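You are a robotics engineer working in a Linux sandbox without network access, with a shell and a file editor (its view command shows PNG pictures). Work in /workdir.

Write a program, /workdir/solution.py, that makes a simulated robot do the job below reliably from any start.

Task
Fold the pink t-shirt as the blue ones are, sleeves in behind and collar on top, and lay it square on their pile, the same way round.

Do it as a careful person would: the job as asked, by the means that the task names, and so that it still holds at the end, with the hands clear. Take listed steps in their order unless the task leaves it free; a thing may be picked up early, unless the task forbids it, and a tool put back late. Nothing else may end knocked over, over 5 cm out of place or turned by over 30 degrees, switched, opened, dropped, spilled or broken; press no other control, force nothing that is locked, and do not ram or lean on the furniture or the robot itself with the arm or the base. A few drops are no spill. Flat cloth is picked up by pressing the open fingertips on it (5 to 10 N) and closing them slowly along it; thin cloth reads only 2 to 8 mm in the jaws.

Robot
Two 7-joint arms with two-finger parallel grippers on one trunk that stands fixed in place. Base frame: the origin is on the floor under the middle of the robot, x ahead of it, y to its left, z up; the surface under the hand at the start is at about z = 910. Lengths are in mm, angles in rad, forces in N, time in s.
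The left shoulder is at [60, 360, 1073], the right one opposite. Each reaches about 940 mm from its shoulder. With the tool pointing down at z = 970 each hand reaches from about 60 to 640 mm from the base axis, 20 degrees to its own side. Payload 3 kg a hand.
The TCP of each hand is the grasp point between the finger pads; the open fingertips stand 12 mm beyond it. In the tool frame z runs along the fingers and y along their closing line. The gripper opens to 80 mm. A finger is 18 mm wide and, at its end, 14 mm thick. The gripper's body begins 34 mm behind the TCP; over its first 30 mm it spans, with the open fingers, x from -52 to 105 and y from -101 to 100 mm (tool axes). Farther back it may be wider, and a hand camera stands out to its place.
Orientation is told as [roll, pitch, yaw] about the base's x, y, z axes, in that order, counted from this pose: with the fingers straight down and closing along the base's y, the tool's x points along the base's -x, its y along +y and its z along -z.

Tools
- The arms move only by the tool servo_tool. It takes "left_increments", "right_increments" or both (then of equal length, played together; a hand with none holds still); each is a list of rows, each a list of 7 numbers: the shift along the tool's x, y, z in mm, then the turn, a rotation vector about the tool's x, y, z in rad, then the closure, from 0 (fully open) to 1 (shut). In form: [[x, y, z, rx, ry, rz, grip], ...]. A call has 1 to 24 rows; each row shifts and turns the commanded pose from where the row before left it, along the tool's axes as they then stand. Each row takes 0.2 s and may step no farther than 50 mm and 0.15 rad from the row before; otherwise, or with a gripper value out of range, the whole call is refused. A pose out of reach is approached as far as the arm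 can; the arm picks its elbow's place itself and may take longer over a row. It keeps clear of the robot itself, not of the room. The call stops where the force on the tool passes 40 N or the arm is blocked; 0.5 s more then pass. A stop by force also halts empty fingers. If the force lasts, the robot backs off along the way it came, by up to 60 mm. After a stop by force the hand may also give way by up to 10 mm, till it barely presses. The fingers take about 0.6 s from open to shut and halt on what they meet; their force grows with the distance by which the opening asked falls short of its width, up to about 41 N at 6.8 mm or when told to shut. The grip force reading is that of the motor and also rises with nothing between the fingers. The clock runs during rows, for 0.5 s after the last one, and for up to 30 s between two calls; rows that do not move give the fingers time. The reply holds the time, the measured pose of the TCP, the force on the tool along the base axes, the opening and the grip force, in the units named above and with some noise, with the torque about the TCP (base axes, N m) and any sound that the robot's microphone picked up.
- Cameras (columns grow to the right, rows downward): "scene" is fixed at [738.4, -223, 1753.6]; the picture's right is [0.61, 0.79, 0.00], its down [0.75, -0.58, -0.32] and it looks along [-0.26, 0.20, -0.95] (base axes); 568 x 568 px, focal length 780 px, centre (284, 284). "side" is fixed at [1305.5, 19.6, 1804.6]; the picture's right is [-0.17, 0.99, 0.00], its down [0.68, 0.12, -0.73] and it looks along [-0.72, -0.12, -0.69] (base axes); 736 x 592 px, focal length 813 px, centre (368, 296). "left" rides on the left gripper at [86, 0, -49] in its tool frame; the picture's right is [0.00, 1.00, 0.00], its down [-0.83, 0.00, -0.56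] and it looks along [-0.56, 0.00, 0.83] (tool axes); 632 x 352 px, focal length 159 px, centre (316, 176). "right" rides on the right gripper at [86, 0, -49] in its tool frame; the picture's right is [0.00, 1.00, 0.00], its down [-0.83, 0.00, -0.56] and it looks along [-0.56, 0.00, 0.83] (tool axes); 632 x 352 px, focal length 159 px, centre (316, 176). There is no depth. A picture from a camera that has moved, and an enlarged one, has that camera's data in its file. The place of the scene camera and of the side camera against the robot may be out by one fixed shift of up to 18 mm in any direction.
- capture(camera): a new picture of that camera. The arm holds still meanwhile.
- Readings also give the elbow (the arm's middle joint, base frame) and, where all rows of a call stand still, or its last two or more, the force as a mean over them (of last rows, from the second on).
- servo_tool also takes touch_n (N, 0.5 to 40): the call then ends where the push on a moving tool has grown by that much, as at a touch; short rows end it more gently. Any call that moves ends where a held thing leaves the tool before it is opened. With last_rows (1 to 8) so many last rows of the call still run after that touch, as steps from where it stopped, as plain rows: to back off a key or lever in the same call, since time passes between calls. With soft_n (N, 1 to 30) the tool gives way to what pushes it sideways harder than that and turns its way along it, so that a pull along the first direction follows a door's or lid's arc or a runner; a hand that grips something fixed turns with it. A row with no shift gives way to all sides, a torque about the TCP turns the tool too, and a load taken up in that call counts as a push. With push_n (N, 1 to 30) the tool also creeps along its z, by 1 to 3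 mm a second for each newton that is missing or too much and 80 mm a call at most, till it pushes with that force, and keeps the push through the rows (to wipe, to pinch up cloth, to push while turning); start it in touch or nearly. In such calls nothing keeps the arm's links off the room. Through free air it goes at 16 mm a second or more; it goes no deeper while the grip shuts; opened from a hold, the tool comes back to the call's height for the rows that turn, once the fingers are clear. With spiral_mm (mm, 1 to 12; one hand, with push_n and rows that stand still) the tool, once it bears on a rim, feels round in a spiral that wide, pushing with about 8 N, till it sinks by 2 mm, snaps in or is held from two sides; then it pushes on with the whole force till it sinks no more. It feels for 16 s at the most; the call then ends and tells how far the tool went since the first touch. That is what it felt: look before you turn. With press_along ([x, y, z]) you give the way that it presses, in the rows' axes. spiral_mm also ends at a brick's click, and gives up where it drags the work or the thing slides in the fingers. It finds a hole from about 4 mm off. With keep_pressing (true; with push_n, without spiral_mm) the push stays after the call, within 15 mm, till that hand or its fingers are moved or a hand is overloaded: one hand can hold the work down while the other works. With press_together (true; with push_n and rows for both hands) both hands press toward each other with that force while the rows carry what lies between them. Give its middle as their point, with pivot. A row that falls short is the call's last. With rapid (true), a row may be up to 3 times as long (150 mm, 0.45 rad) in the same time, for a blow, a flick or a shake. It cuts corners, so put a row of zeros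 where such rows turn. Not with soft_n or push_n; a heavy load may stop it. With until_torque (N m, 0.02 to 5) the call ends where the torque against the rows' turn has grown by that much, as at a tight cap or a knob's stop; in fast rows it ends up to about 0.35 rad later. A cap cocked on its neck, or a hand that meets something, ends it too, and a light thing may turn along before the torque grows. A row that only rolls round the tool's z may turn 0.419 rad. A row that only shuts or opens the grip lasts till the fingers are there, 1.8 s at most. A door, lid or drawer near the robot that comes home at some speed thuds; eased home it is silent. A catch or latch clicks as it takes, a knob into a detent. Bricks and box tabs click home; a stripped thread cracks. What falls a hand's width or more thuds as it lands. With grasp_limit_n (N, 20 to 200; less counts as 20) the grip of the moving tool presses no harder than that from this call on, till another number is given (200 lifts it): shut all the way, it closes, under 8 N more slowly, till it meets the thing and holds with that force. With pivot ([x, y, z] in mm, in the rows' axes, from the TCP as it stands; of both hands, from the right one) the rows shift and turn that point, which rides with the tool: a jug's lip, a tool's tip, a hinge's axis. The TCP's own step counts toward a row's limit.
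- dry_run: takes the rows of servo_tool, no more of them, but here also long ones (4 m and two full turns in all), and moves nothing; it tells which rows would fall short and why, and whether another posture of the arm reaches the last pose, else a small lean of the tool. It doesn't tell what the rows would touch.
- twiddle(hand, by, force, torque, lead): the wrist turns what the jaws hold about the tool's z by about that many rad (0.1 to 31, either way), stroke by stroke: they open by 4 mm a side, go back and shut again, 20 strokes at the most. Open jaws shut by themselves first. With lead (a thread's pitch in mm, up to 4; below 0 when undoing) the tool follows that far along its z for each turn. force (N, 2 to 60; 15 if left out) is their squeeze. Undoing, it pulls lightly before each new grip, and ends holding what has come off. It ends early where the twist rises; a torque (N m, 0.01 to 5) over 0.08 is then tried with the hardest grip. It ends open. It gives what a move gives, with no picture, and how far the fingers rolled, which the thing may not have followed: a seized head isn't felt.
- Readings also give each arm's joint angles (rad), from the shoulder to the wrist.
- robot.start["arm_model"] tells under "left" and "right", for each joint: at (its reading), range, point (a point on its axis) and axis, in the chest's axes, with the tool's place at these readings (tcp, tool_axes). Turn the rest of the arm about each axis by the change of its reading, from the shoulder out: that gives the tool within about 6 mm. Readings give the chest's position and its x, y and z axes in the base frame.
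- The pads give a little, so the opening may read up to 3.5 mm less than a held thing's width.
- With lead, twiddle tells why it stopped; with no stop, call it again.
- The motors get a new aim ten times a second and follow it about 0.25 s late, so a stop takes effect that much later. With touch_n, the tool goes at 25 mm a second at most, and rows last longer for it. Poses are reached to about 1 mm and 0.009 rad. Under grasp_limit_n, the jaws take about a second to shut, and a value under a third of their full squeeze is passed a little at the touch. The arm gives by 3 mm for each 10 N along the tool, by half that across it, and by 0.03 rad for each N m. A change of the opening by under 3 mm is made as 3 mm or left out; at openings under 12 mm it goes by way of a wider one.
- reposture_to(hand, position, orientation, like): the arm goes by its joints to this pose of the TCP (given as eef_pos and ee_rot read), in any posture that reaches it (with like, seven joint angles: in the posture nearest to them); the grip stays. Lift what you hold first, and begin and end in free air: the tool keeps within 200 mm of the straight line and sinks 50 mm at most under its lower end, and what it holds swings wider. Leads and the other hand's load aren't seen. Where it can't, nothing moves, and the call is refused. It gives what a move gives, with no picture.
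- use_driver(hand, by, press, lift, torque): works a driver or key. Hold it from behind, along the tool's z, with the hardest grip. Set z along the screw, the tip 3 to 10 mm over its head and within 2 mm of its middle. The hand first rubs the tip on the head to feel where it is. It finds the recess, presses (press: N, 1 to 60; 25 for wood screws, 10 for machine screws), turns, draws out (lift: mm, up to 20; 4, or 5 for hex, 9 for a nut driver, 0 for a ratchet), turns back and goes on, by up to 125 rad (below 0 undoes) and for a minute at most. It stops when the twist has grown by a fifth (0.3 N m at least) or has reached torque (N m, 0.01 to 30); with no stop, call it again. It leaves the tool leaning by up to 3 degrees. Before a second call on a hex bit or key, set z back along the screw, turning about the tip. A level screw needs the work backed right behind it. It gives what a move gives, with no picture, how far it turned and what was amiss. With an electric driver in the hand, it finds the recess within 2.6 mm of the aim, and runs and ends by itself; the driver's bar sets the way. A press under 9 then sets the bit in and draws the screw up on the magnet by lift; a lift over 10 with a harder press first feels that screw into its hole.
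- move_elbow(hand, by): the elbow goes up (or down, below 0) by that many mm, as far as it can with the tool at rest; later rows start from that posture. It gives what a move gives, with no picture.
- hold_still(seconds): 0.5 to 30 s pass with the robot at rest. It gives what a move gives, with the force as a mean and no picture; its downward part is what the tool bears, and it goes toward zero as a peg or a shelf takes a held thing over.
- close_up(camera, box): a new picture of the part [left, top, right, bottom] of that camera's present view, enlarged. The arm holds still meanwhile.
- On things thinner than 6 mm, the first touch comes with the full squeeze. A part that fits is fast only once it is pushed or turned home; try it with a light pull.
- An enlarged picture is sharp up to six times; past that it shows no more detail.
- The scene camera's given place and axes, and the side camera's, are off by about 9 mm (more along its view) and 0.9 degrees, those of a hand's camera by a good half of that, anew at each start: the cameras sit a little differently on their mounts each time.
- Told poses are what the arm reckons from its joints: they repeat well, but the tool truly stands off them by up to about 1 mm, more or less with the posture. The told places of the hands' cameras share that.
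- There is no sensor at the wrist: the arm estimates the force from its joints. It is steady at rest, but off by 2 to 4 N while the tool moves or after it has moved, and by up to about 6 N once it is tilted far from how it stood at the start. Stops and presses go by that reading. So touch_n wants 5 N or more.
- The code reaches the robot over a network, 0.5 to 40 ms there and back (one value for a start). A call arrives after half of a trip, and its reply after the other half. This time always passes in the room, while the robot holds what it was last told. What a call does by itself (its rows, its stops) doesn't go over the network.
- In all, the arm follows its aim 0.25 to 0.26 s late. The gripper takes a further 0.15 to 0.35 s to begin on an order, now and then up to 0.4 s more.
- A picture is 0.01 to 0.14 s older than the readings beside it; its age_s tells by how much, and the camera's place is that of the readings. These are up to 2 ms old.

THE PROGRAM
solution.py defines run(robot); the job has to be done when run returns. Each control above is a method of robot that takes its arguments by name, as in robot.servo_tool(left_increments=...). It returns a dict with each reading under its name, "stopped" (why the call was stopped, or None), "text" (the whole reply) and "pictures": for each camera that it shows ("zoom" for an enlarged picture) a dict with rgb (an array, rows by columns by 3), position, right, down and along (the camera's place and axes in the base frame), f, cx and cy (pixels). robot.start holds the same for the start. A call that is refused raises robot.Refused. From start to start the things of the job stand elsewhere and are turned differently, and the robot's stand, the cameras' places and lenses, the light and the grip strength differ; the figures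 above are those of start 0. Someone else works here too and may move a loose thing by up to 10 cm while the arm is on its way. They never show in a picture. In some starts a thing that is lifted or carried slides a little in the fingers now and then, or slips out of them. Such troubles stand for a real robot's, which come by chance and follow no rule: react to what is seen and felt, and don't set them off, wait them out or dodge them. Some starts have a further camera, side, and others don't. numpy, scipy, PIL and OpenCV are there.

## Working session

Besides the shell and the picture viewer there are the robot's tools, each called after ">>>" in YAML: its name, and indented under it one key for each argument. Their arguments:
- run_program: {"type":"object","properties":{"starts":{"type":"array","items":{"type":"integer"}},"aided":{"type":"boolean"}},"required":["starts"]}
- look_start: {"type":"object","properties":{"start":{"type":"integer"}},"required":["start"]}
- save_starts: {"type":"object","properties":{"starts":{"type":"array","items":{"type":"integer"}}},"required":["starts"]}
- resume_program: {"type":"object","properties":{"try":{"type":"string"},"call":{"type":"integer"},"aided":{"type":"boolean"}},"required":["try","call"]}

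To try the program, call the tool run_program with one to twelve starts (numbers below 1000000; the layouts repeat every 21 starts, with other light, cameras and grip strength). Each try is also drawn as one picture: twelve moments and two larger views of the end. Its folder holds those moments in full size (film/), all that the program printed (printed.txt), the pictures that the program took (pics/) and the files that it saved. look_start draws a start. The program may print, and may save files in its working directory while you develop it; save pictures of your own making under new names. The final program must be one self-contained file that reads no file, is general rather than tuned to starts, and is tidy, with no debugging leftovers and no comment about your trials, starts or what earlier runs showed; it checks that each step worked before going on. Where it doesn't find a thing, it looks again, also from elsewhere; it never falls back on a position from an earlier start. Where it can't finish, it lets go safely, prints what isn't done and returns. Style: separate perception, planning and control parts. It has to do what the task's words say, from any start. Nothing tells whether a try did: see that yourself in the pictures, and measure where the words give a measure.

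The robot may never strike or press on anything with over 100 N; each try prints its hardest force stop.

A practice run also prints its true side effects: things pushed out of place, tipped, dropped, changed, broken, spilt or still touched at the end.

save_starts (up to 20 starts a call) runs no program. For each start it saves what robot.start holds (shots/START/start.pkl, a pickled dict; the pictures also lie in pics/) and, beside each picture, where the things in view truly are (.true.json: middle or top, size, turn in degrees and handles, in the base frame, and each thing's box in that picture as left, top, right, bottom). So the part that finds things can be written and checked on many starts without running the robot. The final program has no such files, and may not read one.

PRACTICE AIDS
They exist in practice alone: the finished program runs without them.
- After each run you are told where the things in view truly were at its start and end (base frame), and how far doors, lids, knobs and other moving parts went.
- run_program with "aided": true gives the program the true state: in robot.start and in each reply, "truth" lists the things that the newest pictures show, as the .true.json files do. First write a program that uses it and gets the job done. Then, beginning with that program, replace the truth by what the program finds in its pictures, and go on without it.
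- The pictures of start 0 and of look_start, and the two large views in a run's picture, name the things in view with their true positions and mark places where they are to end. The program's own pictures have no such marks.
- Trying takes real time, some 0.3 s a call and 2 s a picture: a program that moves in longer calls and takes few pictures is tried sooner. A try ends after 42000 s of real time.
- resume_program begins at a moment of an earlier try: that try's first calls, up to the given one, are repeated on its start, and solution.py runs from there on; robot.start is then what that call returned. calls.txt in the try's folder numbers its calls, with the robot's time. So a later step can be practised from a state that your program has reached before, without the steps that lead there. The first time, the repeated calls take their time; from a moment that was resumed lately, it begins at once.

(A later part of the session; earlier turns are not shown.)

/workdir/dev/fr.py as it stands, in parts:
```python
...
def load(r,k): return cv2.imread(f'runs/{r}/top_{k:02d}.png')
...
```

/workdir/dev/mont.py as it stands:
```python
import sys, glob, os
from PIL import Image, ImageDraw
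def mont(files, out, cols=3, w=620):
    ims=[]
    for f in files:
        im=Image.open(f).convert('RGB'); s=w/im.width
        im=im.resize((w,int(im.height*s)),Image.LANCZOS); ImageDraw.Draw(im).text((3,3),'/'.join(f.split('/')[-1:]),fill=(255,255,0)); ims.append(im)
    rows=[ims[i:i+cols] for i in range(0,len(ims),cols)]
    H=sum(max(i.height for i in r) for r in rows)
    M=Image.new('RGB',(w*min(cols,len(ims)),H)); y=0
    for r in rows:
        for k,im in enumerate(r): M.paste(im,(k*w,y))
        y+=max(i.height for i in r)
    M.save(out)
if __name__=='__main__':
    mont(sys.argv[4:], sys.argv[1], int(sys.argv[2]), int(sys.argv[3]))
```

```bash
cd /workdir && cat src/1_perception.py
```

```text
# -------------------------------------------------------------- perception

MAP_CORNER = np.array([1150.0, 600.0])
MAP_SHAPE = (980, 1450)
TABLE_GREY = 80.0


def to_pixels(points, step=1):
    """Column and row of table points in a top view."""
    return ((MAP_CORNER - np.asarray(points, float)) / step)[..., ::-1]


def to_table(pixels, step=1):
    return MAP_CORNER - np.asarray(pixels, float)[..., ::-1] * step


def sample(image, points):
    """Values of a top view at table points."""
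    pixels = np.moveaxis(to_pixels(points)[..., ::-1], -1, 0)
    return ndimage.map_coordinates(image, pixels, output=float, order=1)


class Picture:
    """A hand camera's picture; mount is that camera's shift and turn on its hand."""

    def __init__(self, hand, data, mount):
        self.hand, self.rgb, self.mount = hand, data["rgb"], mount
        self.told_origin = np.array(data["position"], float)
        self.told_axes = np.array([data["right"], data["down"], data["along"]], float).T
        self.lens = np.array([[data["f"], 0, data["cx"] - 0.5], [0, data["f"], data["cy"] - 0.5], [0, 0, 1]])

    @property
    def origin(self):
        return self.told_origin + self.told_axes @ self.mount[:3]

    def homography(self, z):
        """From points of the level plane at height z to pixels."""
        axes = self.told_axes @ rotation(self.mount[3:])
        return self.lens @ axes.T @ np.column_stack([[1, 0, 0], [0, 1, 0], UP * z - self.origin])

    def project(self, points, z):
        return cv2.perspectiveTransform(np.array([points], float), self.homography(z))[0]

    def cast(self, pixels, z):
        return cv2.perspectiveTransform(np.array([pixels], float), np.linalg.inv(self.homography(z)))[0]

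    def from_above(self, z, step=1, rows=1.0):
        """The top view of the plane at height z, and where this picture covers it."""
        warp = self.homography(z) @ np.array([[0, -step, MAP_CORNER[0]], [-step, 0, MAP_CORNER[1]], [0, 0, 1]])
        size = (MAP_SHAPE[1] // step, MAP_SHAPE[0] // step)
        usable = np.zeros(self.rgb.shape[:2], np.uint8)
        usable[2:int(len(usable) * rows) - 2, 2:-2] = 1
        image = cv2.warpPerspective(self.rgb, warp, size, flags=cv2.WARP_INVERSE_MAP | cv2.INTER_LINEAR)
        seen = cv2.warpPerspective(usable, warp, size, flags=cv2.WARP_INVERSE_MAP | cv2.INTER_NEAREST)
        depth = warp[2, 0] * np.arange(size[0]) + warp[2, 1] * np.arange(size[1])[:, None] + warp[2, 2]
        return image, (seen > 0) & (depth > 20)


def table_colour(picture):
    """The colour that the bare table has in a wide picture."""
    image, seen = picture.from_above(NOMINAL_TABLE, step=10)
    colours = image[seen] + 3.0
    places = to_table(np.argwhere(seen)[:, ::-1], 10)
    bare = (colours.max(1) < np.minimum(1.6 * colours.min(1), 200)) & (places[:, 0] > 400) & (places[:, 1] < 200)
    logs = np.log(colours[bare] if bare.sum() > 50 else picture.rgb.reshape(-1, 3) + 3.0)
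    level = logs.mean(1, keepdims=True)
    return np.exp(np.median(logs - level, 0) + np.median(level))


def top_view(pictures, z):
    """One top view from a wide picture and enlarged parts of it, with the table a neutral grey."""
    wide, seen = pictures[0].from_above(z)
    view = (wide * seen[..., None]).astype(np.float32)
    for picture in pictures[1:]:
        part, seen = picture.from_above(z)
        ours, theirs = part[seen].astype(float), wide[seen].astype(float)
        fair = (np.maximum(ours, theirs).max(1) < 245) & (theirs.min(1) > 10)
        if fair.any():
            view[seen] = ours * theirs[fair].sum(0) / ours[fair].sum(0)
    return view * (TABLE_GREY / table_colour(pictures[0])).astype(np.float32)


def table_texture(picture, z):
    """The fine pattern of the bare table in a coarse top view, and where it is trustworthy."""
    image, seen = picture.from_above(z, step=2, rows=0.72)
    image = image.astype(np.float32) + 4
    smooth = cv2.GaussianBlur(image, (0, 0), 2)
    places = to_table(np.dstack(np.meshgrid(np.arange(seen.shape[1]), np.arange(seen.shape[0]))), 2)
    seen &= distance(places, picture.origin[:2]) < 1.3 * (picture.origin[2] - z)
    seen &= (smooth.max(2) < 1.5 * smooth.min(2)) & (smooth.max(2) < 240) & (places[..., 0] > 330)
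    grey = np.log(image.mean(2))
    pattern = cv2.GaussianBlur(grey, (0, 0), 1) - cv2.GaussianBlur(grey, (0, 0), 5)
    return pattern, ndimage.minimum_filter(seen, 25)


def match_texture(first, second, search, radius=12):
    """Pairs of table points at which two top views show the same pattern."""
    span = radius + search
    both = np.pad((first[1] & second[1])[span:-span, span:-span], span).astype(np.uint8)
    spots = cv2.goodFeaturesToTrack(first[0], 40, 0.01, 14, mask=both, blockSize=15)
    pairs = []
    for column, row in [] if spots is None else spots[:, 0].astype(int):
        patch = first[0][row - radius:row + radius + 1, column - radius:column + radius + 1]
        area = second[0][row - span:row + span + 1, column - span:column + span + 1]
        score = cv2.matchTemplate(area, patch, cv2.TM_CCOEFF_NORMED).astype(float)
        peak = np.array(np.unravel_index(score.argmax(), score.shape))
        if score.max() < 0.7 or peak.min() == 0 or peak.max() == 2 * search:
            continue
        near = score[peak[0] - 1:peak[0] + 2, peak[1] - 1:peak[1] + 2]
        slope = np.array([near[2, 1] - near[0, 1], near[1, 2] - near[1, 0]]) / 2
        mixed = (near[2, 2] + near[0, 0] - near[0, 2] - near[2, 0]) / 4
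        bend = np.array([[np.diff(near[:, 1], 2)[0], mixed], [mixed, np.diff(near[1], 2)[0]]])
        if np.linalg.eigvalsh(bend)[1] < -0.02:
            shift = peak - search - np.linalg.solve(bend, slope)
            pairs.append(to_table([(column, row), (column + shift[1], row + shift[0])], 2))
    return np.array(pairs)


def calibrate(pictures):
    """Both cameras' mounts and the table's height, such that all pictures agree on the table."""
    spread = np.array([5, 5, 5, 0.008, 0.008, 0.008])

    def apply(guess):
        mounts = {"left": guess[:6] * spread, "right": guess[6:12] * spread}
        for picture in pictures:
            picture.mount = mounts[picture.hand]
        return mounts, NOMINAL_TABLE + 5 * guess[12]

    def misfit(guess, links):
        z = apply(guess)[1]
        return np.concatenate([(a.cast(in_a, z) - b.cast(in_b, z)).ravel() for a, in_a, b, in_b in links] + [guess])

    best = np.zeros(13)
    for search, tolerance in ((12, 3.0), (4, 1.0), (4, 1.0)):
        table = apply(best)[1]
        textures = [(picture, table_texture(picture, table)) for picture in pictures]
        links = []
        for (a, first), (b, second) in itertools.combinations(textures, 2):
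            pairs = match_texture(first, second, search)
            if len(pairs):
                links.append((a, a.project(pairs[:, 0], table), b, b.project(pairs[:, 1], table)))
        best = least_squares(misfit, best, loss="cauchy", f_scale=tolerance, args=(links,)).x
    return apply(best)


def hues(view):
    """Logarithms of red and of blue against green."""
    red, green, blue = np.moveaxis(np.log(cv2.GaussianBlur(view, (0, 0), 1) + 4), -1, 0)
    return red - green, blue - green


def largest_patch(mask, least_area):
    """The largest connected part of a mask with its holes filled, or None."""
    mask = cv2.morphologyEx(mask.astype(np.uint8), cv2.MORPH_OPEN, np.ones((3, 3)))
    contours = cv2.findContours(mask, cv2.RETR_EXTERNAL, cv2.CHAIN_APPROX_NONE)[0]
    contour = max(contours, key=cv2.contourArea, default=None)
    if contour is None or cv2.contourArea(contour) < least_area:
        return None
    return cv2.drawContours(np.zeros_like(mask), [contour], 0, 1, cv2.FILLED)


def pink_pixels(view):
    red, blue = hues(view)
    return (0.4 * red + blue > 0.24) & (red > 0.06) & (blue > 0.08)


def blue_pixels(view):
    red, blue = hues(view)
    return (blue - red > 0.42) & (red < -0.15)


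def yellow_pixels(view):
    red, blue = hues(view)
    return (blue < -0.5) & (red < 0.35) & (red > -0.05)


def cardboard_pixels(view):
    red, blue = hues(view)
    tan = ndimage.uniform_filter((red - blue > 0.2) & (blue < -0.1) & (blue > -0.4), 9, output=float) > 0.6
    return ndimage.maximum_filter(ndimage.minimum_filter(tan, 41), 41)


class Cloth:
    """A garment in a top view: its outline, anticlockwise in steps of 1 mm, and what lies along it."""

    def __init__(self, view, mask):
        self.view, self.mask = view, mask
        self.area = float(mask.sum())
        self.centre = to_table(np.argwhere(mask).mean(0)[::-1])
        contour = cv2.findContours(mask, cv2.RETR_EXTERNAL, cv2.CHAIN_APPROX_NONE)[0][0][:, 0]
        outline = resample(ndimage.gaussian_filter1d(to_table(contour), 1.5, axis=0, mode="wrap"), 1.0)
        if (left_of(outline) * np.roll(outline, -1, 0)).sum() < 0:
            outline = outline[::-1]
        self.outline = outline
        smooth = ndimage.gaussian_filter1d(outline, 4, axis=0, mode="wrap")
        tangent = np.roll(smooth, -3, 0) - np.roll(smooth, 3, 0)
        self.inward = left_of(tangent) / np.linalg.norm(tangent, axis=1, keepdims=True)
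        before, after = outline - np.roll(outline, 12, 0), np.roll(outline, -12, 0) - outline
        self.turn = np.arctan2((left_of(before) * after).sum(1), (before * after).sum(1))
        peaks = self.turn == ndimage.maximum_filter1d(self.turn, 25, mode="wrap")
        self.corners = np.flatnonzero(peaks & (self.turn > 0.55))
        grey = np.log(view.sum(2) + 10)
        band = sample(grey, smooth[:, None] + self.inward[:, None] * np.arange(26)[:, None])
        band = ndimage.gaussian_filter(band, (4, 0.8), mode=("wrap", "nearest"))
        self.stitch = (np.minimum(band[:, 3:17], band[:, 11:25]) - band[:, 7:21]).max(1)

    def point(self, index):
        return self.outline[index % len(self.outline)]

    def nearest(self, point):
        return int(distance(self.outline, point).argmin())

    def outward(self, index, span=12):
        return -left_of(unit(self.point(index + span) - self.point(index - span)))

    def shows_print(self):
        return (yellow_pixels(self.view) & (self.mask > 0)).sum() > 150

    def stitched_runs(self, gap):
        """Stretches of the outline with a seam just inside, as arrays of indices."""
        marked = self.stitch > 0.03
        marked = ndimage.minimum_filter1d(ndimage.maximum_filter1d(marked, gap, mode="wrap"), gap, mode="wrap")
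        start = int(marked.argmin())
        labels, count = ndimage.label(np.roll(marked, -start))
        return [(np.flatnonzero(labels == k) + start) % len(marked) for k in range(1, count + 1)]


def find_cloth(view, pixels):
    mask = largest_patch(pixels(view), 6000)
    return None if mask is None else Cloth(view, mask)


def find_collar(cloth):
    """The shirt's frame and the outline index at the back of the neck, or None."""
    count, found = len(cloth.outline), []
    for first, last in itertools.permutations(cloth.corners, 2):
        length = (last - first) % count
        a, b = cloth.point(first), cloth.point(last)
        if not (85 < length < 135 and 80 < distance(a, b) < 120):
            continue
        frame = Frame((a + b) / 2, angle_of(left_of(b - a)))
        arc = frame.local(cloth.point(np.arange(first, first + length)))
        depth = arc[:, 0].max()
        hollow = np.abs(arc[:, 0] - depth * (1 - (2 * arc[:, 1] / distance(a, b)) ** 2)).mean()
        shoulders = frame.local(cloth.point(np.array([first - 45, last + 45])))
        seam = cloth.stitch[np.arange(first + 15, first + length - 15) % count]
        if (4 < depth < 32 and hollow < 3.5 and np.median(seam) > 0.02 and shoulders[:, 0].min() > 5
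                and np.abs(shoulders[:, 1]).min() > 58):
            middle = (first + length // 2) % count
            found.append((hollow, Frame(frame.at(NECK_TIP), frame.heading), middle))
    return min(found, key=lambda item: item[0])[1:] if found else None


def find_hem(cloth):
    """Outline indices of the hem's right and left corner, seen from the collar, or None."""
    count = len(cloth.outline)
    for run in sorted(cloth.stitched_runs(25), key=len, reverse=True):
        for trim in range(0, len(run) - 200, 10):
            for part in (run[trim:], run[:len(run) - trim], run[trim // 2:len(run) - trim // 2]):
                a, b = cloth.outline[part[[15, -15]]]
                frame = Frame((a + b) / 2, angle_of(-left_of(b - a)))
                if np.ptp(frame.local(cloth.outline[part[15:-15]])[:, 0]) > 28:
                    continue
                around = np.arange(part[0] - 70, part[0] + len(part) + 70) % count
                local = frame.local(cloth.outline[around])
                right, left = (local @ [1, -1]).argmax(), (local @ [1, 1]).argmax()
                width = local[left, 1] - local[right, 1]
                if 265 < width < 345 and (cloth.stitch[around[right:left]] > 0.03).mean() > 0.75:
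                    return around[right], around[left]
    return None


def rank_corners(cloth):
    """Corners to pull a heap open by: the near end of a sleeve's stitched edge, then those that stick out."""
    count = len(cloth.outline)
    scores = {corner: cloth.turn[corner] / 2 + distance(cloth.point(corner), cloth.centre) / 200 for corner in cloth.corners}
    bonus = dict.fromkeys(scores, 0.0)
    for first, last in itertools.permutations(cloth.corners, 2):
        if not 50 < (last - first) % count < 115:
            continue
        edge = np.arange(first + 8, first + (last - first) % count - 8) % count
        points = cloth.outline[edge]
        bow = np.abs((points - points[0]) @ left_of(unit(points[-1] - points[0]))).max()
        quality = (cloth.stitch[edge] > 0.04).mean() * np.exp(-bow / 12) * min(cloth.turn[[first, last]].min(), 1.0)
        nearer = min((first, last), key=lambda corner: cloth.point(corner)[0])
        bonus[nearer] = max(bonus[nearer], 4 * quality)
    return sorted(scores, key=lambda corner: -scores[corner] - bonus[corner])


def edge_offsets(cloth, frame, stations):
    """How far the cloth reaches to the left and to the right of a frame's axis at each station."""
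    across = np.arange(-330, 331.0)
    grid = np.dstack(np.meshgrid(stations, across, indexing="ij"))
    covered = sample(cloth.mask, frame.world(grid)) > 0.5
    return {hand: np.where(covered, side * across, -np.inf).max(1) for hand, side in SIDE.items()}


def end_offsets(cloth, frame, stations):
    """Where the cloth begins and ends along a frame's axis at each station across it."""
    along = np.arange(-200, 560.0)
    grid = np.dstack(np.meshgrid(along, stations))
    covered = sample(cloth.mask, frame.world(grid)) > 0.5
    return np.where(covered, along, np.inf).min(1), np.where(covered, along, -np.inf).max(1)


def align_to_sides(cloth, frame, first, last):
    """The frame moved onto the line midway between the cloth's sides."""
    stations = np.linspace(first, last, 20)
    for _ in range(2):
        edges = edge_offsets(cloth, frame, stations)
        if not np.isfinite(edges["left"]).all():
            break
        slope, offset = np.polyfit(stations, (edges["left"] - edges["right"]) / 2, 1)
        frame = Frame(frame.at(0, offset), frame.heading + np.arctan(slope))
    return frame


class ShirtFit:
    """The outline of a flat shirt fitted to the cloth, and by how much each part of the cloth misses it."""

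    PARTS = {"collar": [(0, 0), (-4, 25), (-11, 48), (-1, 75), (9, 100), (20, 130)],
             "side": [(along, 159) for along in range(200, 361, 32)],
             "corner": [(392, 157), (410, 149), (414, 130)],
             "hem": [(SHIRT_LENGTH, across) for across in (20, 60, 100)]}

    def __init__(self, cloth):
        outside = cv2.distanceTransform(1 - cloth.mask, cv2.DIST_L2, 5) - cv2.distanceTransform(cloth.mask, cv2.DIST_L2, 5)
        marks = {name: np.vstack([points, np.array(points) * [1, -1]]) for name, points in self.PARTS.items()}
        inner = np.array([point for point in itertools.product(range(0, 420, 20), range(-240, 241, 20))
                          if cv2.pointPolygonTest(SHIRT.astype(np.float32), point, False) > 0])
        rough = max((Frame(cloth.centre - inner[:, 0].mean() * direction(heading), heading)
                     for heading in np.arange(-np.pi, np.pi, 0.1)),
                    key=lambda frame: sample(cloth.mask, frame.world(inner)).sum())
        every = np.vstack(list(marks.values()))
        best = least_squares(lambda guess: sample(outside, Frame(guess[:2], guess[2] / 200).world(every)),
                             [*rough.origin, 200 * rough.heading], loss="cauchy", f_scale=6).x
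        self.frame = Frame(best[:2], best[2] / 200)
        self.misses = {name: np.abs(sample(outside, self.frame.world(points))).max() for name, points in marks.items()}
        self.sleeve_reach = min(reach.max() for reach in edge_offsets(cloth, self.frame, np.arange(70, 150, 10)).values())

    @property
    def collar_is_flat(self):
        return self.misses["collar"] < 14

    @property
    def body_is_flat(self):
        return self.misses["side"] < 14 and self.misses["corner"] < 23 and self.misses["hem"] < 14


def far_corners(cloth, frame):
    """Outline indices of the cloth's right and left corner at the far end of a frame."""
    local = frame.local(cloth.outline)
    return int((local @ [1, -0.8]).argmax()), int((local @ [1, 0.8]).argmax())


@dataclass
class Packet:
    """A folded shirt; its frame is at its middle and heads for the collar."""
    frame: Frame
    length: float
    width: float

    def corners(self):
        return self.frame.world(np.array([(1, 1), (-1, 1), (-1, -1), (1, -1)]) * [self.length, self.width] / 2)


def measure_packet(cloth, heading):
    frame = align_to_sides(cloth, Frame(cloth.centre, heading), -75, 60)
    edges = edge_offsets(cloth, frame, np.linspace(-75, 60, 12))
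    along = frame.local(cloth.outline)[:, 0]
    middle = Frame(frame.at((along.max() + along.min()) / 2), frame.heading)
    return Packet(middle, np.ptp(along), float(np.median(edges["left"] + edges["right"])))


def find_pile(view):
    """The top shirt of the pile. Its print lies toward the fold, away from the collar."""
    cloth = find_cloth(view, blue_pixels)
    if cloth is None or not cloth.shows_print():
        return None
    flower = to_table(np.argwhere(yellow_pixels(view) & (cloth.mask > 0)).mean(0)[::-1])
    box = cv2.boxPoints(cv2.minAreaRect(cloth.outline.astype(np.float32)))
    axis = max(np.roll(box, 1, 0) - box, key=lambda side: unit(side) @ (cloth.centre - flower))
    return measure_packet(cloth, angle_of(axis))


def pile_height(pictures, table):
    """Height of the print on the pile, from where several pictures see its yellow heart."""
    rays = []
    for picture in pictures:
        view = top_view([picture], table + 40)
        pile = largest_patch(blue_pixels(view), 20000)
        heart = None if pile is None else largest_patch(yellow_pixels(view) & (pile > 0), 250)
        if heart is not None:
            spot = at_height(to_table(np.argwhere(heart).mean(0)[::-1]), table + 40)
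            rays.append((spot, (spot - picture.origin) / (spot[2] - picture.origin[2])))
    if len(rays) < 2:
        return None
    spots, slopes = np.array(rays).transpose(1, 0, 2)
    rises = np.arange(-30.0, 70.0)
    points = spots[:, :2] + rises[:, None, None] * slopes[:, :2]
    scatter = distance(points, np.median(points, axis=1, keepdims=True)).sum(1)
    return table + 40 + rises[scatter.argmin()]


def find_table_edge(view, pile):
    """The table's near edge, as a frame that heads onto the table. It has a bright trim."""
    grey = np.log(view.min(2) + 10)
    nearest = min(pile.corners(), key=lambda corner: corner[0])
    along = np.arange(-140.0, 40.0)
    grid = np.dstack(np.meshgrid(along, np.arange(-600.0, -60.0, 10), indexing="ij"))
    best = (0.35, Frame(nearest, 0.0))
    for heading in np.arange(-0.12, 0.121, 0.01):
        frame = Frame(nearest, heading)
        strip = sample(grey, frame.world(grid))
        contrast = np.percentile(strip[:-12] - strip[12:], 40, axis=1)
        if contrast.max() > best[0]:
            best = (contrast.max(), Frame(frame.at(along[contrast.argmax()] + 5), heading))
    return best[1]
```

```bash
cd /workdir && cat dev/hook.py dev/var.py dev/end.py dev/fr.py dev/seq.py dev/mock.py dev/sum.sh build.sh; ls runs/016_start5; ls runs | tail -15
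```

```text
# ---- development hook (not part of the final program)
import pickle as _pk, time as _tm, sys as _sy, traceback as _tb
_LOG = open('log.txt', 'w'); _T0 = _tm.time(); _S = dict(n=0, k=0, truth=None)
def log(*a): print(*a, file=_LOG, flush=True)
class _Spy:
    def __init__(s, r): s._r = r; s.start = r.start; s.Refused = r.Refused; _S['truth'] = r.start.get('truth')
    def __getattr__(s, name):
        f = getattr(s._r, name)
        def call(**kw):
            rep = f(**kw); _S['n'] += 1
            if rep.get('truth'): _S['truth'] = rep['truth']
            if name not in ('capture', 'close_up'):
                fr = _sy._getframe(1); names = []
                while fr: names.append(fr.f_code.co_name); fr = fr.f_back
                tag = '/'.join([x for x in names if x not in ('follow', 'move', 'run', '_run', 'wrapped', '<module>', 'main')][:2][::-1])
                extra = [l for l in rep['text'].split('\n') if not l.startswith(('t:', 'left_', 'right_', 'chest', 'left joints', 'right joints'))]
                log(f"{_S['n']}[{tag}] t={rep['t']:.1f} w={_tm.time()-_T0:.0f} {rep['stopped'] or ''}", *[f"|{h[0]} {np.int_(np.round(rep[h+'_eef_pos'])).tolist()} F{np.int_(np.round(rep[h+'_wrist_force'])).tolist()} {rep[h+'_width']}" for h in HANDS], extra or '')
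            return rep
        return call
def _wrap(cls, name, after):
    f = getattr(cls, name)
    def wrapped(self, *a, **k):
        r = f(self, *a, **k); after(self, r, a); return r
    setattr(cls, name, wrapped)
def _seen(job, cloth, a):
    _S['k'] += 1; k = _S['k']
    cv2.imwrite(f'top_{k:02d}.png', np.clip(cloth.view[..., ::-1], 0, 255).astype('u1'))
    _pk.dump(dict(truth=_S['truth'], pile=(job.pile.frame.origin, job.pile.frame.heading, job.pile.length, job.pile.width), place=(job.place.origin, job.place.heading), call=_S['n'], table=job.table, top=job.pile_top, mounts=job.arms.mounts), open(f'top_{k:02d}.pkl', 'wb'))
    fit = ShirtFit(cloth)
    t = [t for t in _S['truth'] or [] if 'pink' in t['name']]
    log(f'LOOK {k} call {_S["n"]} area {cloth.area:.0f} collar {bool(find_collar(cloth))} hem {bool(find_hem(cloth))} flat {bool(fit.collar_is_flat and fit.body_is_flat and fit.sleeve_reach > 188)}', {n: int(v) for n, v in fit.misses.items()}, fit.sleeve_reach, *[(x['lies_open'], x['top_z']) for x in t])
def snap(job):
    _S['s'] = _S.get('s', 0) + 1
    for cam in ('left', 'right', 'side' if 'side' in job.arms.robot.start['pictures'] else 'scene'):
        cv2.imwrite(f"snap{_S['s']}_{cam[0]}.png", job.arms.robot.capture(camera=cam)['pictures'][cam]['rgb'][..., ::-1])
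_wrap(Job, 'look_at_shirt', _seen)
_wrap(Job, 'survey_room', lambda j, r, a: log('ROOM', j.table, j.pile_top, j.pile, 'edge', j.room.edge, 'place', j.place))
_real_run = run
def run(robot):
    if 'variant' in globals(): variant(robot)
    try: _real_run(_Spy(robot))
    except Exception: log(_tb.format_exc()); raise
def variant(robot):
    x = int([t for t in robot.start['truth'] if 'pink' in t['name']][0]['centre'][0])
    k = [701, 603, 658, 691, 570, 677, 613, 681, 566, 571, 667, 717].index(x)
    V = [dict(carry='T2', roll=0.1),
         dict(carry='T2', roll=0.0, body=385),
         dict(carry='T1', roll=0.15, bite=48, hem_at=10),
         dict(carry='T2', roll=0.15, bite=36, body=355),
         dict(carry='T1', roll=0.25, bite=55, hem_at=10),
         dict(carry='T2', roll=0.1, bite=50, gap=76),
         dict(carry='T1', roll=0.15, bite=55, hem_at=10, anchored=0, push=10),
         dict(carry='T2', roll=0.1, hem_half=76, sweep=25),
         dict(carry='T5', roll=0.0, bite=40, gap=76),
         dict(carry='T2', roll=0.05, anchored=0, hem_half=78, body=385),
         dict(carry='T1', roll=0.2, bite=42, hem_at=0),
         dict(carry='T1', roll=0.12, bite=62, hem_at=15, push=12)]
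    TUNE.update(V[k])
    log('TUNE', TUNE)
"""end.py RUN COLS SCALE [starts]: last top view in the pile's frame (collar up), with the pile's true box"""
import sys,pickle,glob,re
exec(''.join(open(f'src/{n}.py').read() for n in('0_head','1_perception')))
run,cols,sc=sys.argv[1],int(sys.argv[2]),float(sys.argv[3]); o=[]
ds=[f'runs/{run}_start{s}' for s in sys.argv[4:]] or sorted(glob.glob(f'runs/{run}_start*'),key=lambda d:int(d.split('start')[1]))
for d in ds:
    f=sorted(glob.glob(d+'/top_*.png'))[-1]; p=pickle.load(open(f[:-4]+'.pkl','rb')); F=Frame(*p['pile'][:2])
    U,V=np.meshgrid(np.arange(150,-150,-sc),np.arange(170,-160,-sc)); P=to_pixels(F.world(np.dstack([V,U]))).astype('f4')
    w=cv2.remap(cv2.imread(f),P[...,0],P[...,1],1); px=lambda v,u:(int((150-u)/sc),int((170-v)/sc))
    for a in(1,-1):
        for b in(1,-1):
            x,y=px(114.5*a,94.5*b); cv2.line(w,(x,y),(x+15*b,y),(0,255,0),1); cv2.line(w,(x,y),(x,y+15*a),(0,255,0),1)
    t=[t for t in p['truth'] or [] if 'pink' in t['name']]
    if t:
        for nm,q in zip('HHSSN',t[0]['own_corners']+[t[0]['neck']]): cv2.putText(w,f'{nm}',px(*F.local(q[:2])),0,.35,(0,255,255))
    cv2.putText(w,d[5:].replace('_start','s')+(f" top {t[0]['top_z']:.0f}" if t else ''),(2,12),0,.45,(0,255,255)); o.append(w)
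o+=[o[0]*0]*(-len(o)%cols); cv2.imwrite('tmp/a.png',np.vstack([np.hstack(o[k:k+cols]) for k in range(0,len(o),cols)]))
"""fr.py COLS SCALE run:flatK:k,k,k ... views in the frame of the flat shirt of view flatK"""
import sys,pickle,re
exec(''.join(open(f'src/{n}.py').read() for n in('0_head','1_perception')))
def load(r,k): return cv2.imread(f'runs/{r}/top_{k:02d}.png')
def frame_of(r,k):
    c=find_cloth(load(r,k)[...,::-1].astype('f4'),pink_pixels); return ShirtFit(c).frame
def flat_index(r): return [int(l.split()[1]) for l in open(f'runs/{r}/log.txt') if l.startswith('LOOK') and 'flat True' in l][0]
if __name__=='__main__':
    cols,sc=int(sys.argv[1]),float(sys.argv[2]); o=[]
    for a in sys.argv[3:]:
        r,ks=a.split(':'); r=r.replace('s','_start'); k0=flat_index(r); F=frame_of(r,k0)
        pts=[(int(l.split('[')[0]),np.array(eval(m)[:2],float),l.split('[')[1].split(']')[0]) for l in open(f'runs/{r}/log.txt') if re.match(r'\d+\[.*(pinch|carry)',l) for m,w in re.findall(r'\|[lr] (\[[^]]*\]) F\[[^]]*\] ([\d.]+)',l) if float(w)<25]
        for d in map(int,ks.split(',')):
            k=k0+d; U,V=np.meshgrid(np.arange(260,-260,-sc),np.arange(460,-50,-sc)); im=load(r,k)
            if im is None: o.append(np.zeros(U.shape+(3,),'u1')); continue
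            P=to_pixels(F.world(np.dstack([V,U]))).astype('f4'); w=cv2.remap(cv2.GaussianBlur(im,(0,0),.4*sc),P[...,0],P[...,1],1); px=lambda v,u:(int((260-u)/sc),int((460-v)/sc))
            for u in(-93,93): cv2.line(w,px(460,u),px(-50,u),(0,200,0),1)
            for v in(0,223,417): cv2.line(w,px(v,260),px(v,200),(0,200,0),1); cv2.line(w,px(v,-260),px(v,-200),(0,200,0),1)
            c1=pickle.load(open(f'runs/{r}/top_{k:02d}.pkl','rb'))['call']; c0=pickle.load(open(f'runs/{r}/top_{k-1:02d}.pkl','rb'))['call']
            for n,p,tag in pts:
                if c0<n<c1 and d>0: cv2.circle(w,px(*F.local(p)),3,(0,255,255) if 'pinch' in tag else (255,255,0),-1)
            cv2.putText(w,f'{a.split(":")[0]}+{d}',(2,12),0,.45,(0,255,255)); o.append(w)
    o+=[o[0]*0]*(-len(o)%cols); cv2.imwrite('tmp/a.png',np.vstack([np.hstack(o[k:k+cols]) for k in range(0,len(o),cols)]))
"""seq.py W COLS SIZE files...  (crops of top views around the pink cloth, heading-up optional)"""
import sys,cv2,numpy as np,pickle,glob
def crop(f,size):
    im=cv2.imread(f); a=im.astype(int); m=((a[...,2]-a[...,1]>35)&(a[...,0]>a[...,1]+5)).astype('u1')
    n,l,st,c=cv2.connectedComponentsWithStats(m); k=1+np.argmax(st[1:,4]) if n>1 else 0
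    cx,cy=st[k,0]+st[k,2]//2,st[k,1]+st[k,3]//2
    try:
        for t in pickle.load(open(f[:-4]+'.pkl','rb'))['truth'] or []:
            if 'pink' in t['name']:
                for nm,q in zip(['H','H','S','S','N'],t['own_corners']+[t['neck']]):
                    u=(int(600-q[1]),int(1150-q[0])); cv2.circle(im,u,3,(0,255,0),-1); cv2.putText(im,nm,u,0,.6,(0,255,255))
    except FileNotFoundError: pass
    return cv2.getRectSubPix(im,(size,size),(float(cx),float(cy)))
if __name__=='__main__':
    w,cols,size=map(int,sys.argv[1:4]); ims=[]
    for f in sys.argv[4:]:
        im=cv2.resize(crop(f,size),(w,w),interpolation=cv2.INTER_AREA) if f!='-' else np.zeros((w,w,3),'u1')
        cv2.putText(im,f.replace('runs/','').replace('top_','').replace('start','s')[:-4],(2,12),0,.42,(0,255,255),1); ims.append(im)
    ims+=[ims[0]*0]*(-len(ims)%cols)
    cv2.imwrite('tmp/a.png',np.vstack([np.hstack(ims[k:k+cols]) for k in range(0,len(ims),cols)]))
"""Kinematic stand-in: replays stored top views to catch coding errors. mock.py RUN look,look,... [TUNE overrides]"""
import sys,pickle,os,re
src=''.join(open(f'/workdir/src/{n}').read() for n in sorted(os.listdir('/workdir/src')) if n[0].isdigit())
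exec(src)
def snap(job): pass
def log(*a): pass
class Fake:
    class Refused(Exception): pass
    def __init__(s):
        s.P={'left':np.array([430.,340,1250]),'right':np.array([430.,-520,1250])}; s.R={h:tool(SIDE[h]*np.pi/2) for h in HANDS}; s.w={h:80. for h in HANDS}; s.start=s.state(); s.rows=0; s.bad=set()
    def state(s):
        d={'stopped':None,'text':'','t':0}
        for h in HANDS:
            d[h+'_eef_pos']=s.P[h].copy(); d[h+'_ee_rot']=Rotation.from_matrix(s.R[h]@np.diag([-1.,1,-1])).as_euler('xyz'); d[h+'_width']=s.w[h]; d[h+'_wrist_force']=np.zeros(3)
        return d
    def hold_still(s,seconds): return s.state()
    def servo_tool(s,left_increments=None,right_increments=None,rapid=False,**k):
        assert not(left_increments and right_increments) or len(left_increments)==len(right_increments)
        for h,rows in(('left',left_increments),('right',right_increments)):
            for r in rows or []:
                assert len(rows)<=24 and np.linalg.norm(r[:3])<=50*(3 if rapid else 1) and np.linalg.norm(r[3:6])<=.15*(3 if rapid else 1) and 0<=r[6]<=1,r
                s.P[h]=s.P[h]+s.R[h]@r[:3]; s.R[h]=s.R[h]@rotation(r[3:6]); s.w[h]=max(3,80*(1-r[6]))
                if not in_reach(h,s.P[h],s.R[h]): s.bad.add((h,tuple(np.int_(s.P[h]/50)*50),int(posture(h,s.P[h],s.R[h])[0])))
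            if rows and 'push_n' in k: s.P[h][2]=926
        s.rows+=len(left_increments or right_increments)
        if VERBOSE: print(sys._getframe(3).f_code.co_name,sys._getframe(4).f_code.co_name,*[f'{h[0]} {np.int_(s.P[h])} z{s.R[h][:,2].round(2)}' for h in HANDS])
        return s.state()
VERBOSE=os.environ.get('V')
def setup(run,looks):
    job=Job(Fake()); d=pickle.load(open(f'/workdir/runs/{run}/top_{looks[0]:02d}.pkl','rb')); it=iter(looks)
    def survey():
        job.table,job.pile_top=d['table'],d['top']; job.pile=Packet(Frame(*d['pile'][:2]),*d['pile'][2:]); job.place=Frame(*d['place'])
        job.room=Room(Frame(np.array([job.pile.corners()[:,0].min()-10,0]),0.),job.pile,np.zeros(MAP_SHAPE,bool))
    job.survey_room=survey; job.look_at_pile=lambda:None
    job.look_at_shirt=lambda z=None:find_cloth(cv2.imread(f'/workdir/runs/{run}/top_{next(it):02d}.png')[...,::-1].astype('f4'),pink_pixels)
    return job
if __name__=='__main__':
    for o in sys.argv[3:] or ['']:
        if o: TUNE.update(eval(f'dict({o})'))
        job=setup(sys.argv[1],list(map(int,sys.argv[2].split(','))))
        try: job.run()
        except (GiveUp,StopIteration) as e: print('ended',repr(e))
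        print(o,'rows',job.arms.robot.rows,'out of reach',sorted(job.arms.robot.bad)[:4])
#!/bin/bash
# sum.sh RUN : looks (collar/hem/flat), setbacks
for d in $(ls -d runs/$1_start* | sort -V); do echo "${d#runs/*_start}: $(grep -E "^LOOK|^SETBACK" $d/log.txt | awk '/^LOOK/{printf "%s%s%s ", substr($8,1,1),substr($10,1,1),substr($12,1,1)} /^SETBACK/{printf "[%s] ", substr($0,9,38)}') $(grep -c "out of reach" $d/log.txt) $(head -c 100 $d/printed.txt)"; done
#!/bin/sh
# build.sh final | dev | var
cd /workdir; cat src/[0-9]_*.py > solution.py
[ "$1" != final ] && cat dev/hook.py >> solution.py
[ "$1" = var ] && cat dev/var.py >> solution.py
python3 -m py_compile solution.py
calls.txt
film
film.png
log.txt
pics
printed.txt
snap1_l.png
snap1_r.png
snap1_s.png
snap2_l.png
snap2_r.png
snap2_s.png
snap3_l.png
snap3_r.png
snap3_s.png
snap4_l.png
snap4_r.png
snap4_s.png
snap5_l.png
snap5_r.png
snap5_s.png
snap6_l.png
snap6_r.png
snap6_s.png
solution.py
top_01.pkl
top_01.png
top_02.pkl
top_02.png
top_03.pkl
top_03.png
top_04.pkl
top_04.png
top_05.pkl
top_05.png
top_06.pkl
top_06.png
top_07.pkl
top_07.png
top_08.pkl
top_08.png
015_start3
015_start4
015_start5
016_start0
016_start1
016_start10
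016_start11
016_start18
016_start2
016_start3
016_start4
016_start5
016_start6
016_start8
016_start9
```

```bash
cd /workdir && python3 dev/end.py 016 4 1.0 0 1 2 3 4 5 8 9 10 11; python3 -c "
from PIL import Image; print(Image.open('/workdir/tmp/a.png').size)"
```

```text
(1200, 990)
```

View /workdir/tmp/a.png

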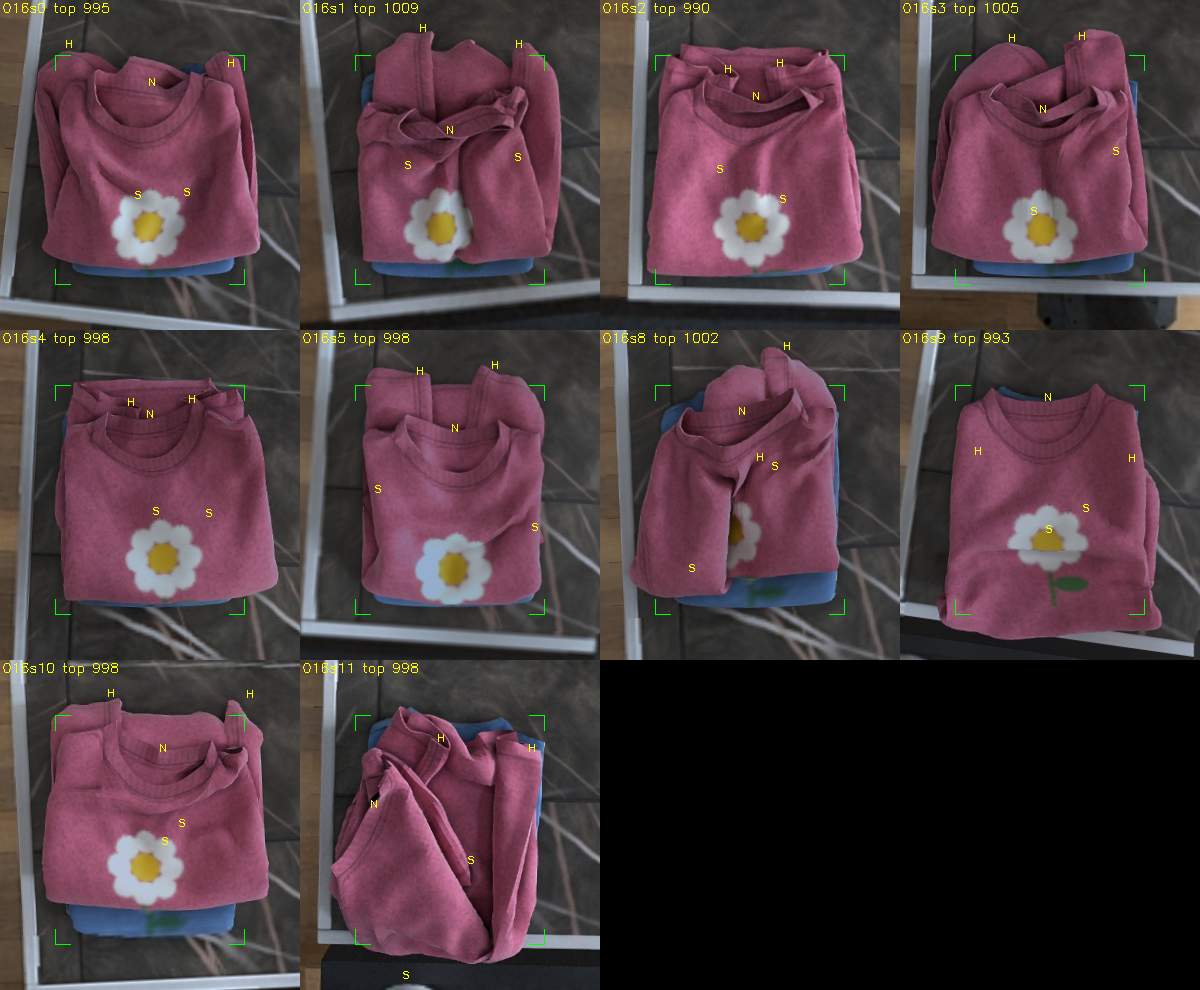

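```bash
cd /workdir && python3 dev/fr.py 6 2.2 016s2:0,1,2,3 016s4:2,3 016s9:0,1,2,3 016s11:2,3 016s0:2 016s1:2 016s3:2 016s5:2 016s8:2 016s10:2; cp tmp/a.png tmp/b.png; python3 dev/mont.py tmp/a.png 3 500 runs/016_start4/snap{1,2,3,4,5,6}_s.png
```

```text
(no output)
```

View /workdir/tmp/b.png

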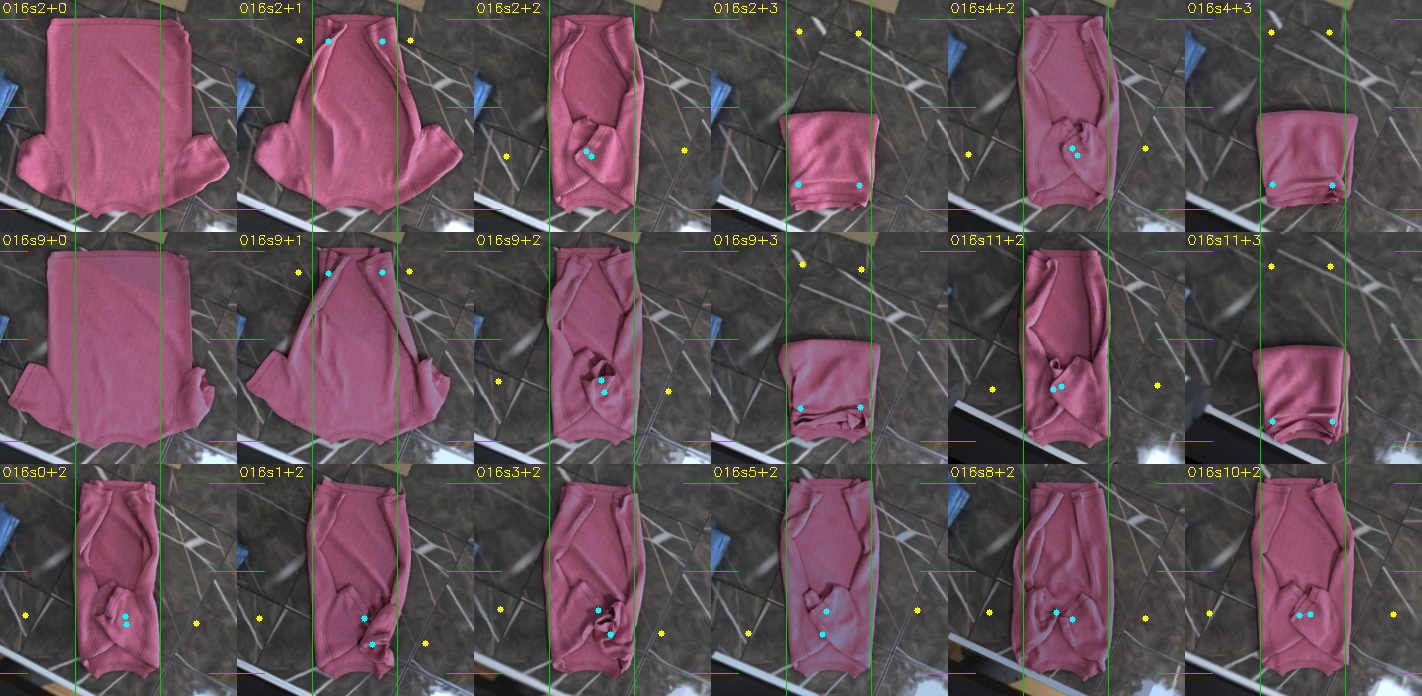

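View /workdir/tmp/a.png

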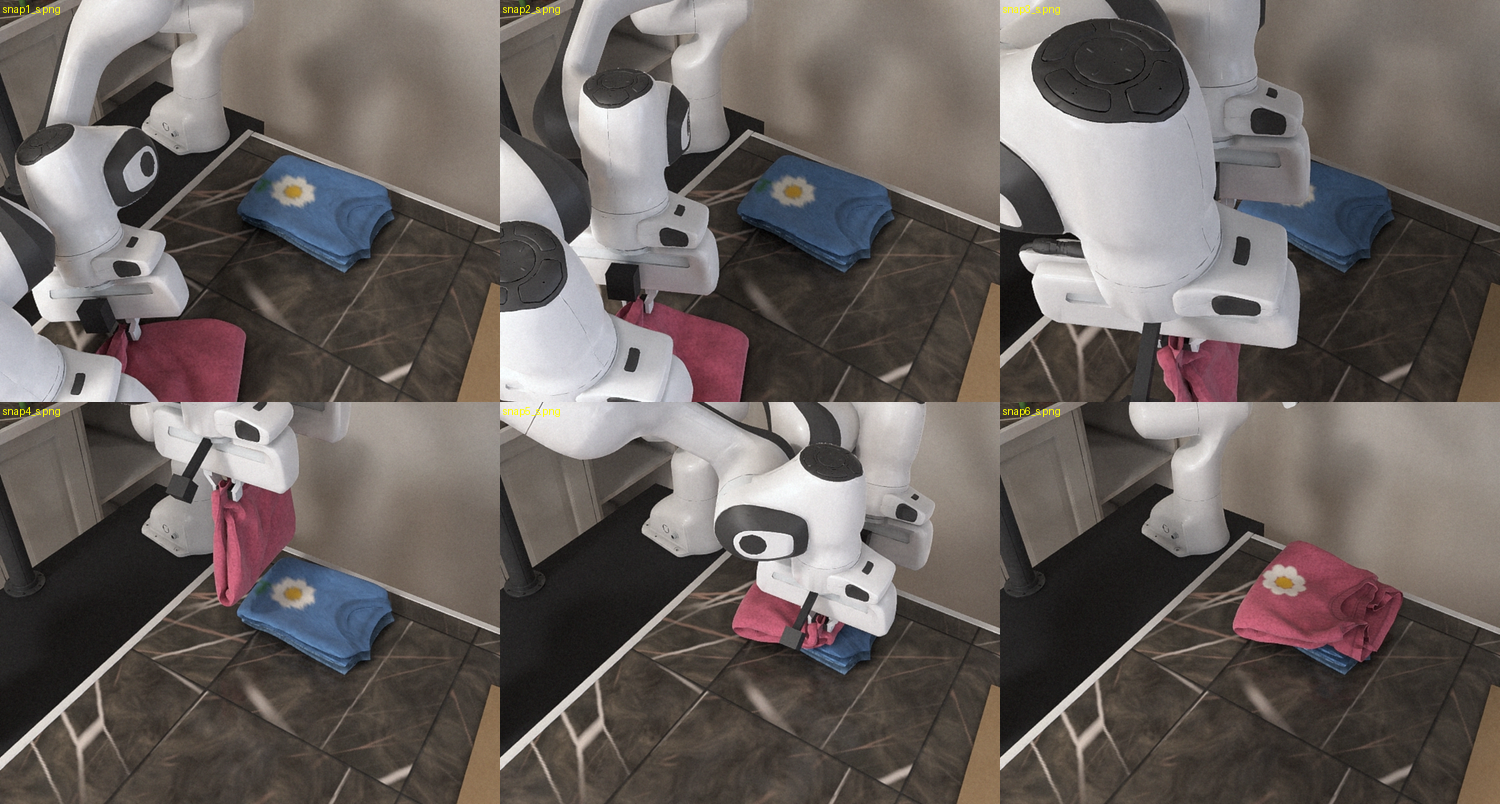

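```bash
cd /workdir && python3 - <<'E'
import pickle,glob
for s in (0,2,4,5,9,10):
    f=sorted(glob.glob(f'runs/016_start{s}/top_*.pkl'))[-1]; p=pickle.load(open(f,'rb'))
    for t in p['truth']:
        if s==9 or 'pink' in t['name']: print(s,{k:v for k,v in t.items() if k not in('box','own_corners')} if s==9 else {k:t[k] for k in t if k in('centre','size','turn','top_z','lies_open')})
    print('  pile',p['pile'])
E
python3 dev/mont.py tmp/a.png 3 520 runs/016_start9/snap{1,3,4,5,6}_s.png runs/016_start9/snap{1,3,4,5}_r.png; grep -n -A30 "pinch_end\|take/pinch" runs/016_start9/log.txt | tail -22
```

```text
0 {'centre': [494.0, 100.0, 965.0], 'top_z': 995.0, 'lies_open': 0.3}
  pile (array([496.56122097,  97.69652322]), np.float64(0.11500574821131924), np.float64(223.63543555916482), 180.5)
2 {'centre': [421.0, 164.0, 963.0], 'top_z': 990.0, 'lies_open': 0.3}
  pile (array([424.78291686, 167.68731473]), np.float64(0.02973318197861813), np.float64(227.1319372549275), 182.0)
4 {'centre': [493.0, 90.0, 964.0], 'top_z': 998.0, 'lies_open': 0.3}
  pile (array([497.88939531, 102.88386629]), np.float64(0.04766315937583673), np.float64(222.7437162299058), 179.5)
5 {'centre': [435.0, 193.0, 965.0], 'top_z': 998.0, 'lies_open': 0.27}
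  pile (array([436.65272975, 193.6074734 ]), np.float64(0.06060098324869662), np.float64(226.59769401236701), 180.0)
9 {'name': 'pink t-shirt', 'centre': [394.0, 180.0, 965.0], 'corners': [[303.0, 281.0, 955.0], [331.0, 67.0, 981.0], [534.0, 118.0, 961.0], [509.0, 284.0, 958.0]], 'top_z': 993.0, 'lies_open': 0.32, 'neck': [525.0, 206.0, 953.0]}
9 {'name': 'folded blue t-shirt', 'centre': [429.0, 185.0, 941.0], 'size': [189.0, 229.0, 21.0], 'yaw': -82.0, 'tilt': 0, 'foot_top_z': [931.0, 952.0]}
9 {'name': 'folded blue t-shirt', 'centre': [440.0, 196.0, 920.0], 'size': [189.0, 229.0, 21.0], 'yaw': -84.0, 'tilt': 0, 'foot_top_z': [908.0, 932.0]}
  pile (array([426.9929292 , 186.64751682]), np.float64(0.1430227256679322), np.float64(226.3732345825727), 180.5)
10 {'centre': [471.0, 298.0, 963.0], 'top_z': 998.0, 'lies_open': 0.29}
  pile (array([456.84010081, 304.32931382]), np.float64(-0.04836366012235815), np.float64(225.51796139431684), 180.5)
63-85[look_at_shirt/look] t=146.8 w=2335  |l [430, 340, 1250] F[-3, -2, -3] 31.6 |r [495, -141, 1296] F[-1, -1, -1] 79.8 
64-LOOK 6 call 88 area 81461 collar True hem False flat False {'collar': 46, 'side': 79, 'corner': 77, 'hem': 25} 91.0 (0.55, 951.0)
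65-89[take/hover] t=149.7 w=2341  |l [728, 15, 1004] F[0, -4, -2] 49.6 |r [783, -137, 1005] F[0, -3, -3] 49.9 
66:90[take/pinch] t=151.1 w=2350  |l [728, -3, 937] F[1, -2, -3] 49.6 |r [771, -128, 936] F[1, -1, -1] 49.9 
67:91[take/pinch] t=152.5 w=2376  |l [728, -5, 927] F[-1, 0, 4] 49.6 |r [770, -126, 927] F[0, -1, 3] 49.6 
68:92[take/pinch] t=155.7 w=2458  |l [709, -14, 927] F[3, -3, 7] 3.8 |r [750, -136, 926] F[2, 0, 6] 4.1 
69-93[fold_in_half/carry] t=160.2 w=2577  |l [415, -133, 947] F[1, -2, -1] 3.8 |r [469, -254, 948] F[1, -3, 1] 3.8 
70-94[fold_in_half/release] t=163.1 w=2638  |l [375, -126, 1038] F[0, -4, -2] 31.9 |r [441, -278, 1041] F[0, 0, -2] 31.9 
71-95[look_at_shirt/look] t=164.8 w=2641  |l [430, 340, 1248] F[-1, -3, -1] 31.9 |r [452, -178, 1295] F[0, 1, -2] 80.0 
72-LOOK 7 call 98 area 42643 collar True hem False flat False {'collar': 216, 'side': 172, 'corner': 61, 'hem': 172} -56.0 (0.3, 951.0)
73-99[take/hover] t=167.4 w=2648  |l [525, -55, 1003] F[0, -2, -2] 49.9 |r [597, -217, 1007] F[1, -1, -1] 49.9 
74:100[take/pinch] t=168.7 w=2665  |l [532, -69, 936] F[-1, -3, -3] 49.9 |r [592, -209, 936] F[0, -1, 0] 49.9 
75:101[take/pinch] t=169.8 w=2693  |l [533, -71, 930] F[-3, -1, 9] 49.9 |r [592, -209, 930] F[1, -3, 6] 50.2 
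76:102[take/pinch] t=172.7 w=2790  |l [514, -79, 931] F[3, -2, 8] 8.1 |r [573, -216, 931] F[3, -2, 7] 7.5 
77-106[put_on_pile/carry] t=174.1 w=2838  |l [485, -90, 996] F[0, -2, -3] 8.1 |r [546, -231, 997] F[1, -1, -3] 7.2 
78-110[put_on_pile/carry] t=176.9 w=2921  |l [375, -138, 1190] F[-1, -2, -4] 8.1 |r [436, -280, 1190] F[2, -2, 0] 7.2 
79-114[put_on_pile/carry] t=182.1 w=3060  |l [540, 281, 1188] F[0, -3, -2] 7.8 |r [564, 130, 1190] F[2, -2, -1] 7.2 
80-115[_run_code/put_on_pile] t=183.6 w=3099  |l [540, 281, 1188] F[0, -3, -2] 7.8 |r [563, 130, 1190] F[2, -2, -1] 7.2 
81-119[put_on_pile/carry] t=187.0 w=3208  |l [354, 255, 981] F[0, -2, -1] 7.8 |r [376, 104, 982] F[1, -2, 4] 7.2 
82-123[put_on_pile/release] t=190.8 w=3310  |l [311, 270, 1072] F[0, -3, -2] 31.9 |r [338, 86, 1074] F[0, -2, -3] 32.2 
83-124[look_at_shirt/look] t=193.7 w=3314  |l [452, 188, 1296] F[1, -2, -2] 80.0 |r [431, -518, 1252] F[0, -2, -1] 32.2 
84-LOOK 8 call 127 area 47845 collar True hem False flat False {'collar': 0, 'side': 0, 'corner': 0, 'hem': 0} -inf (0.32, 993.0)
```

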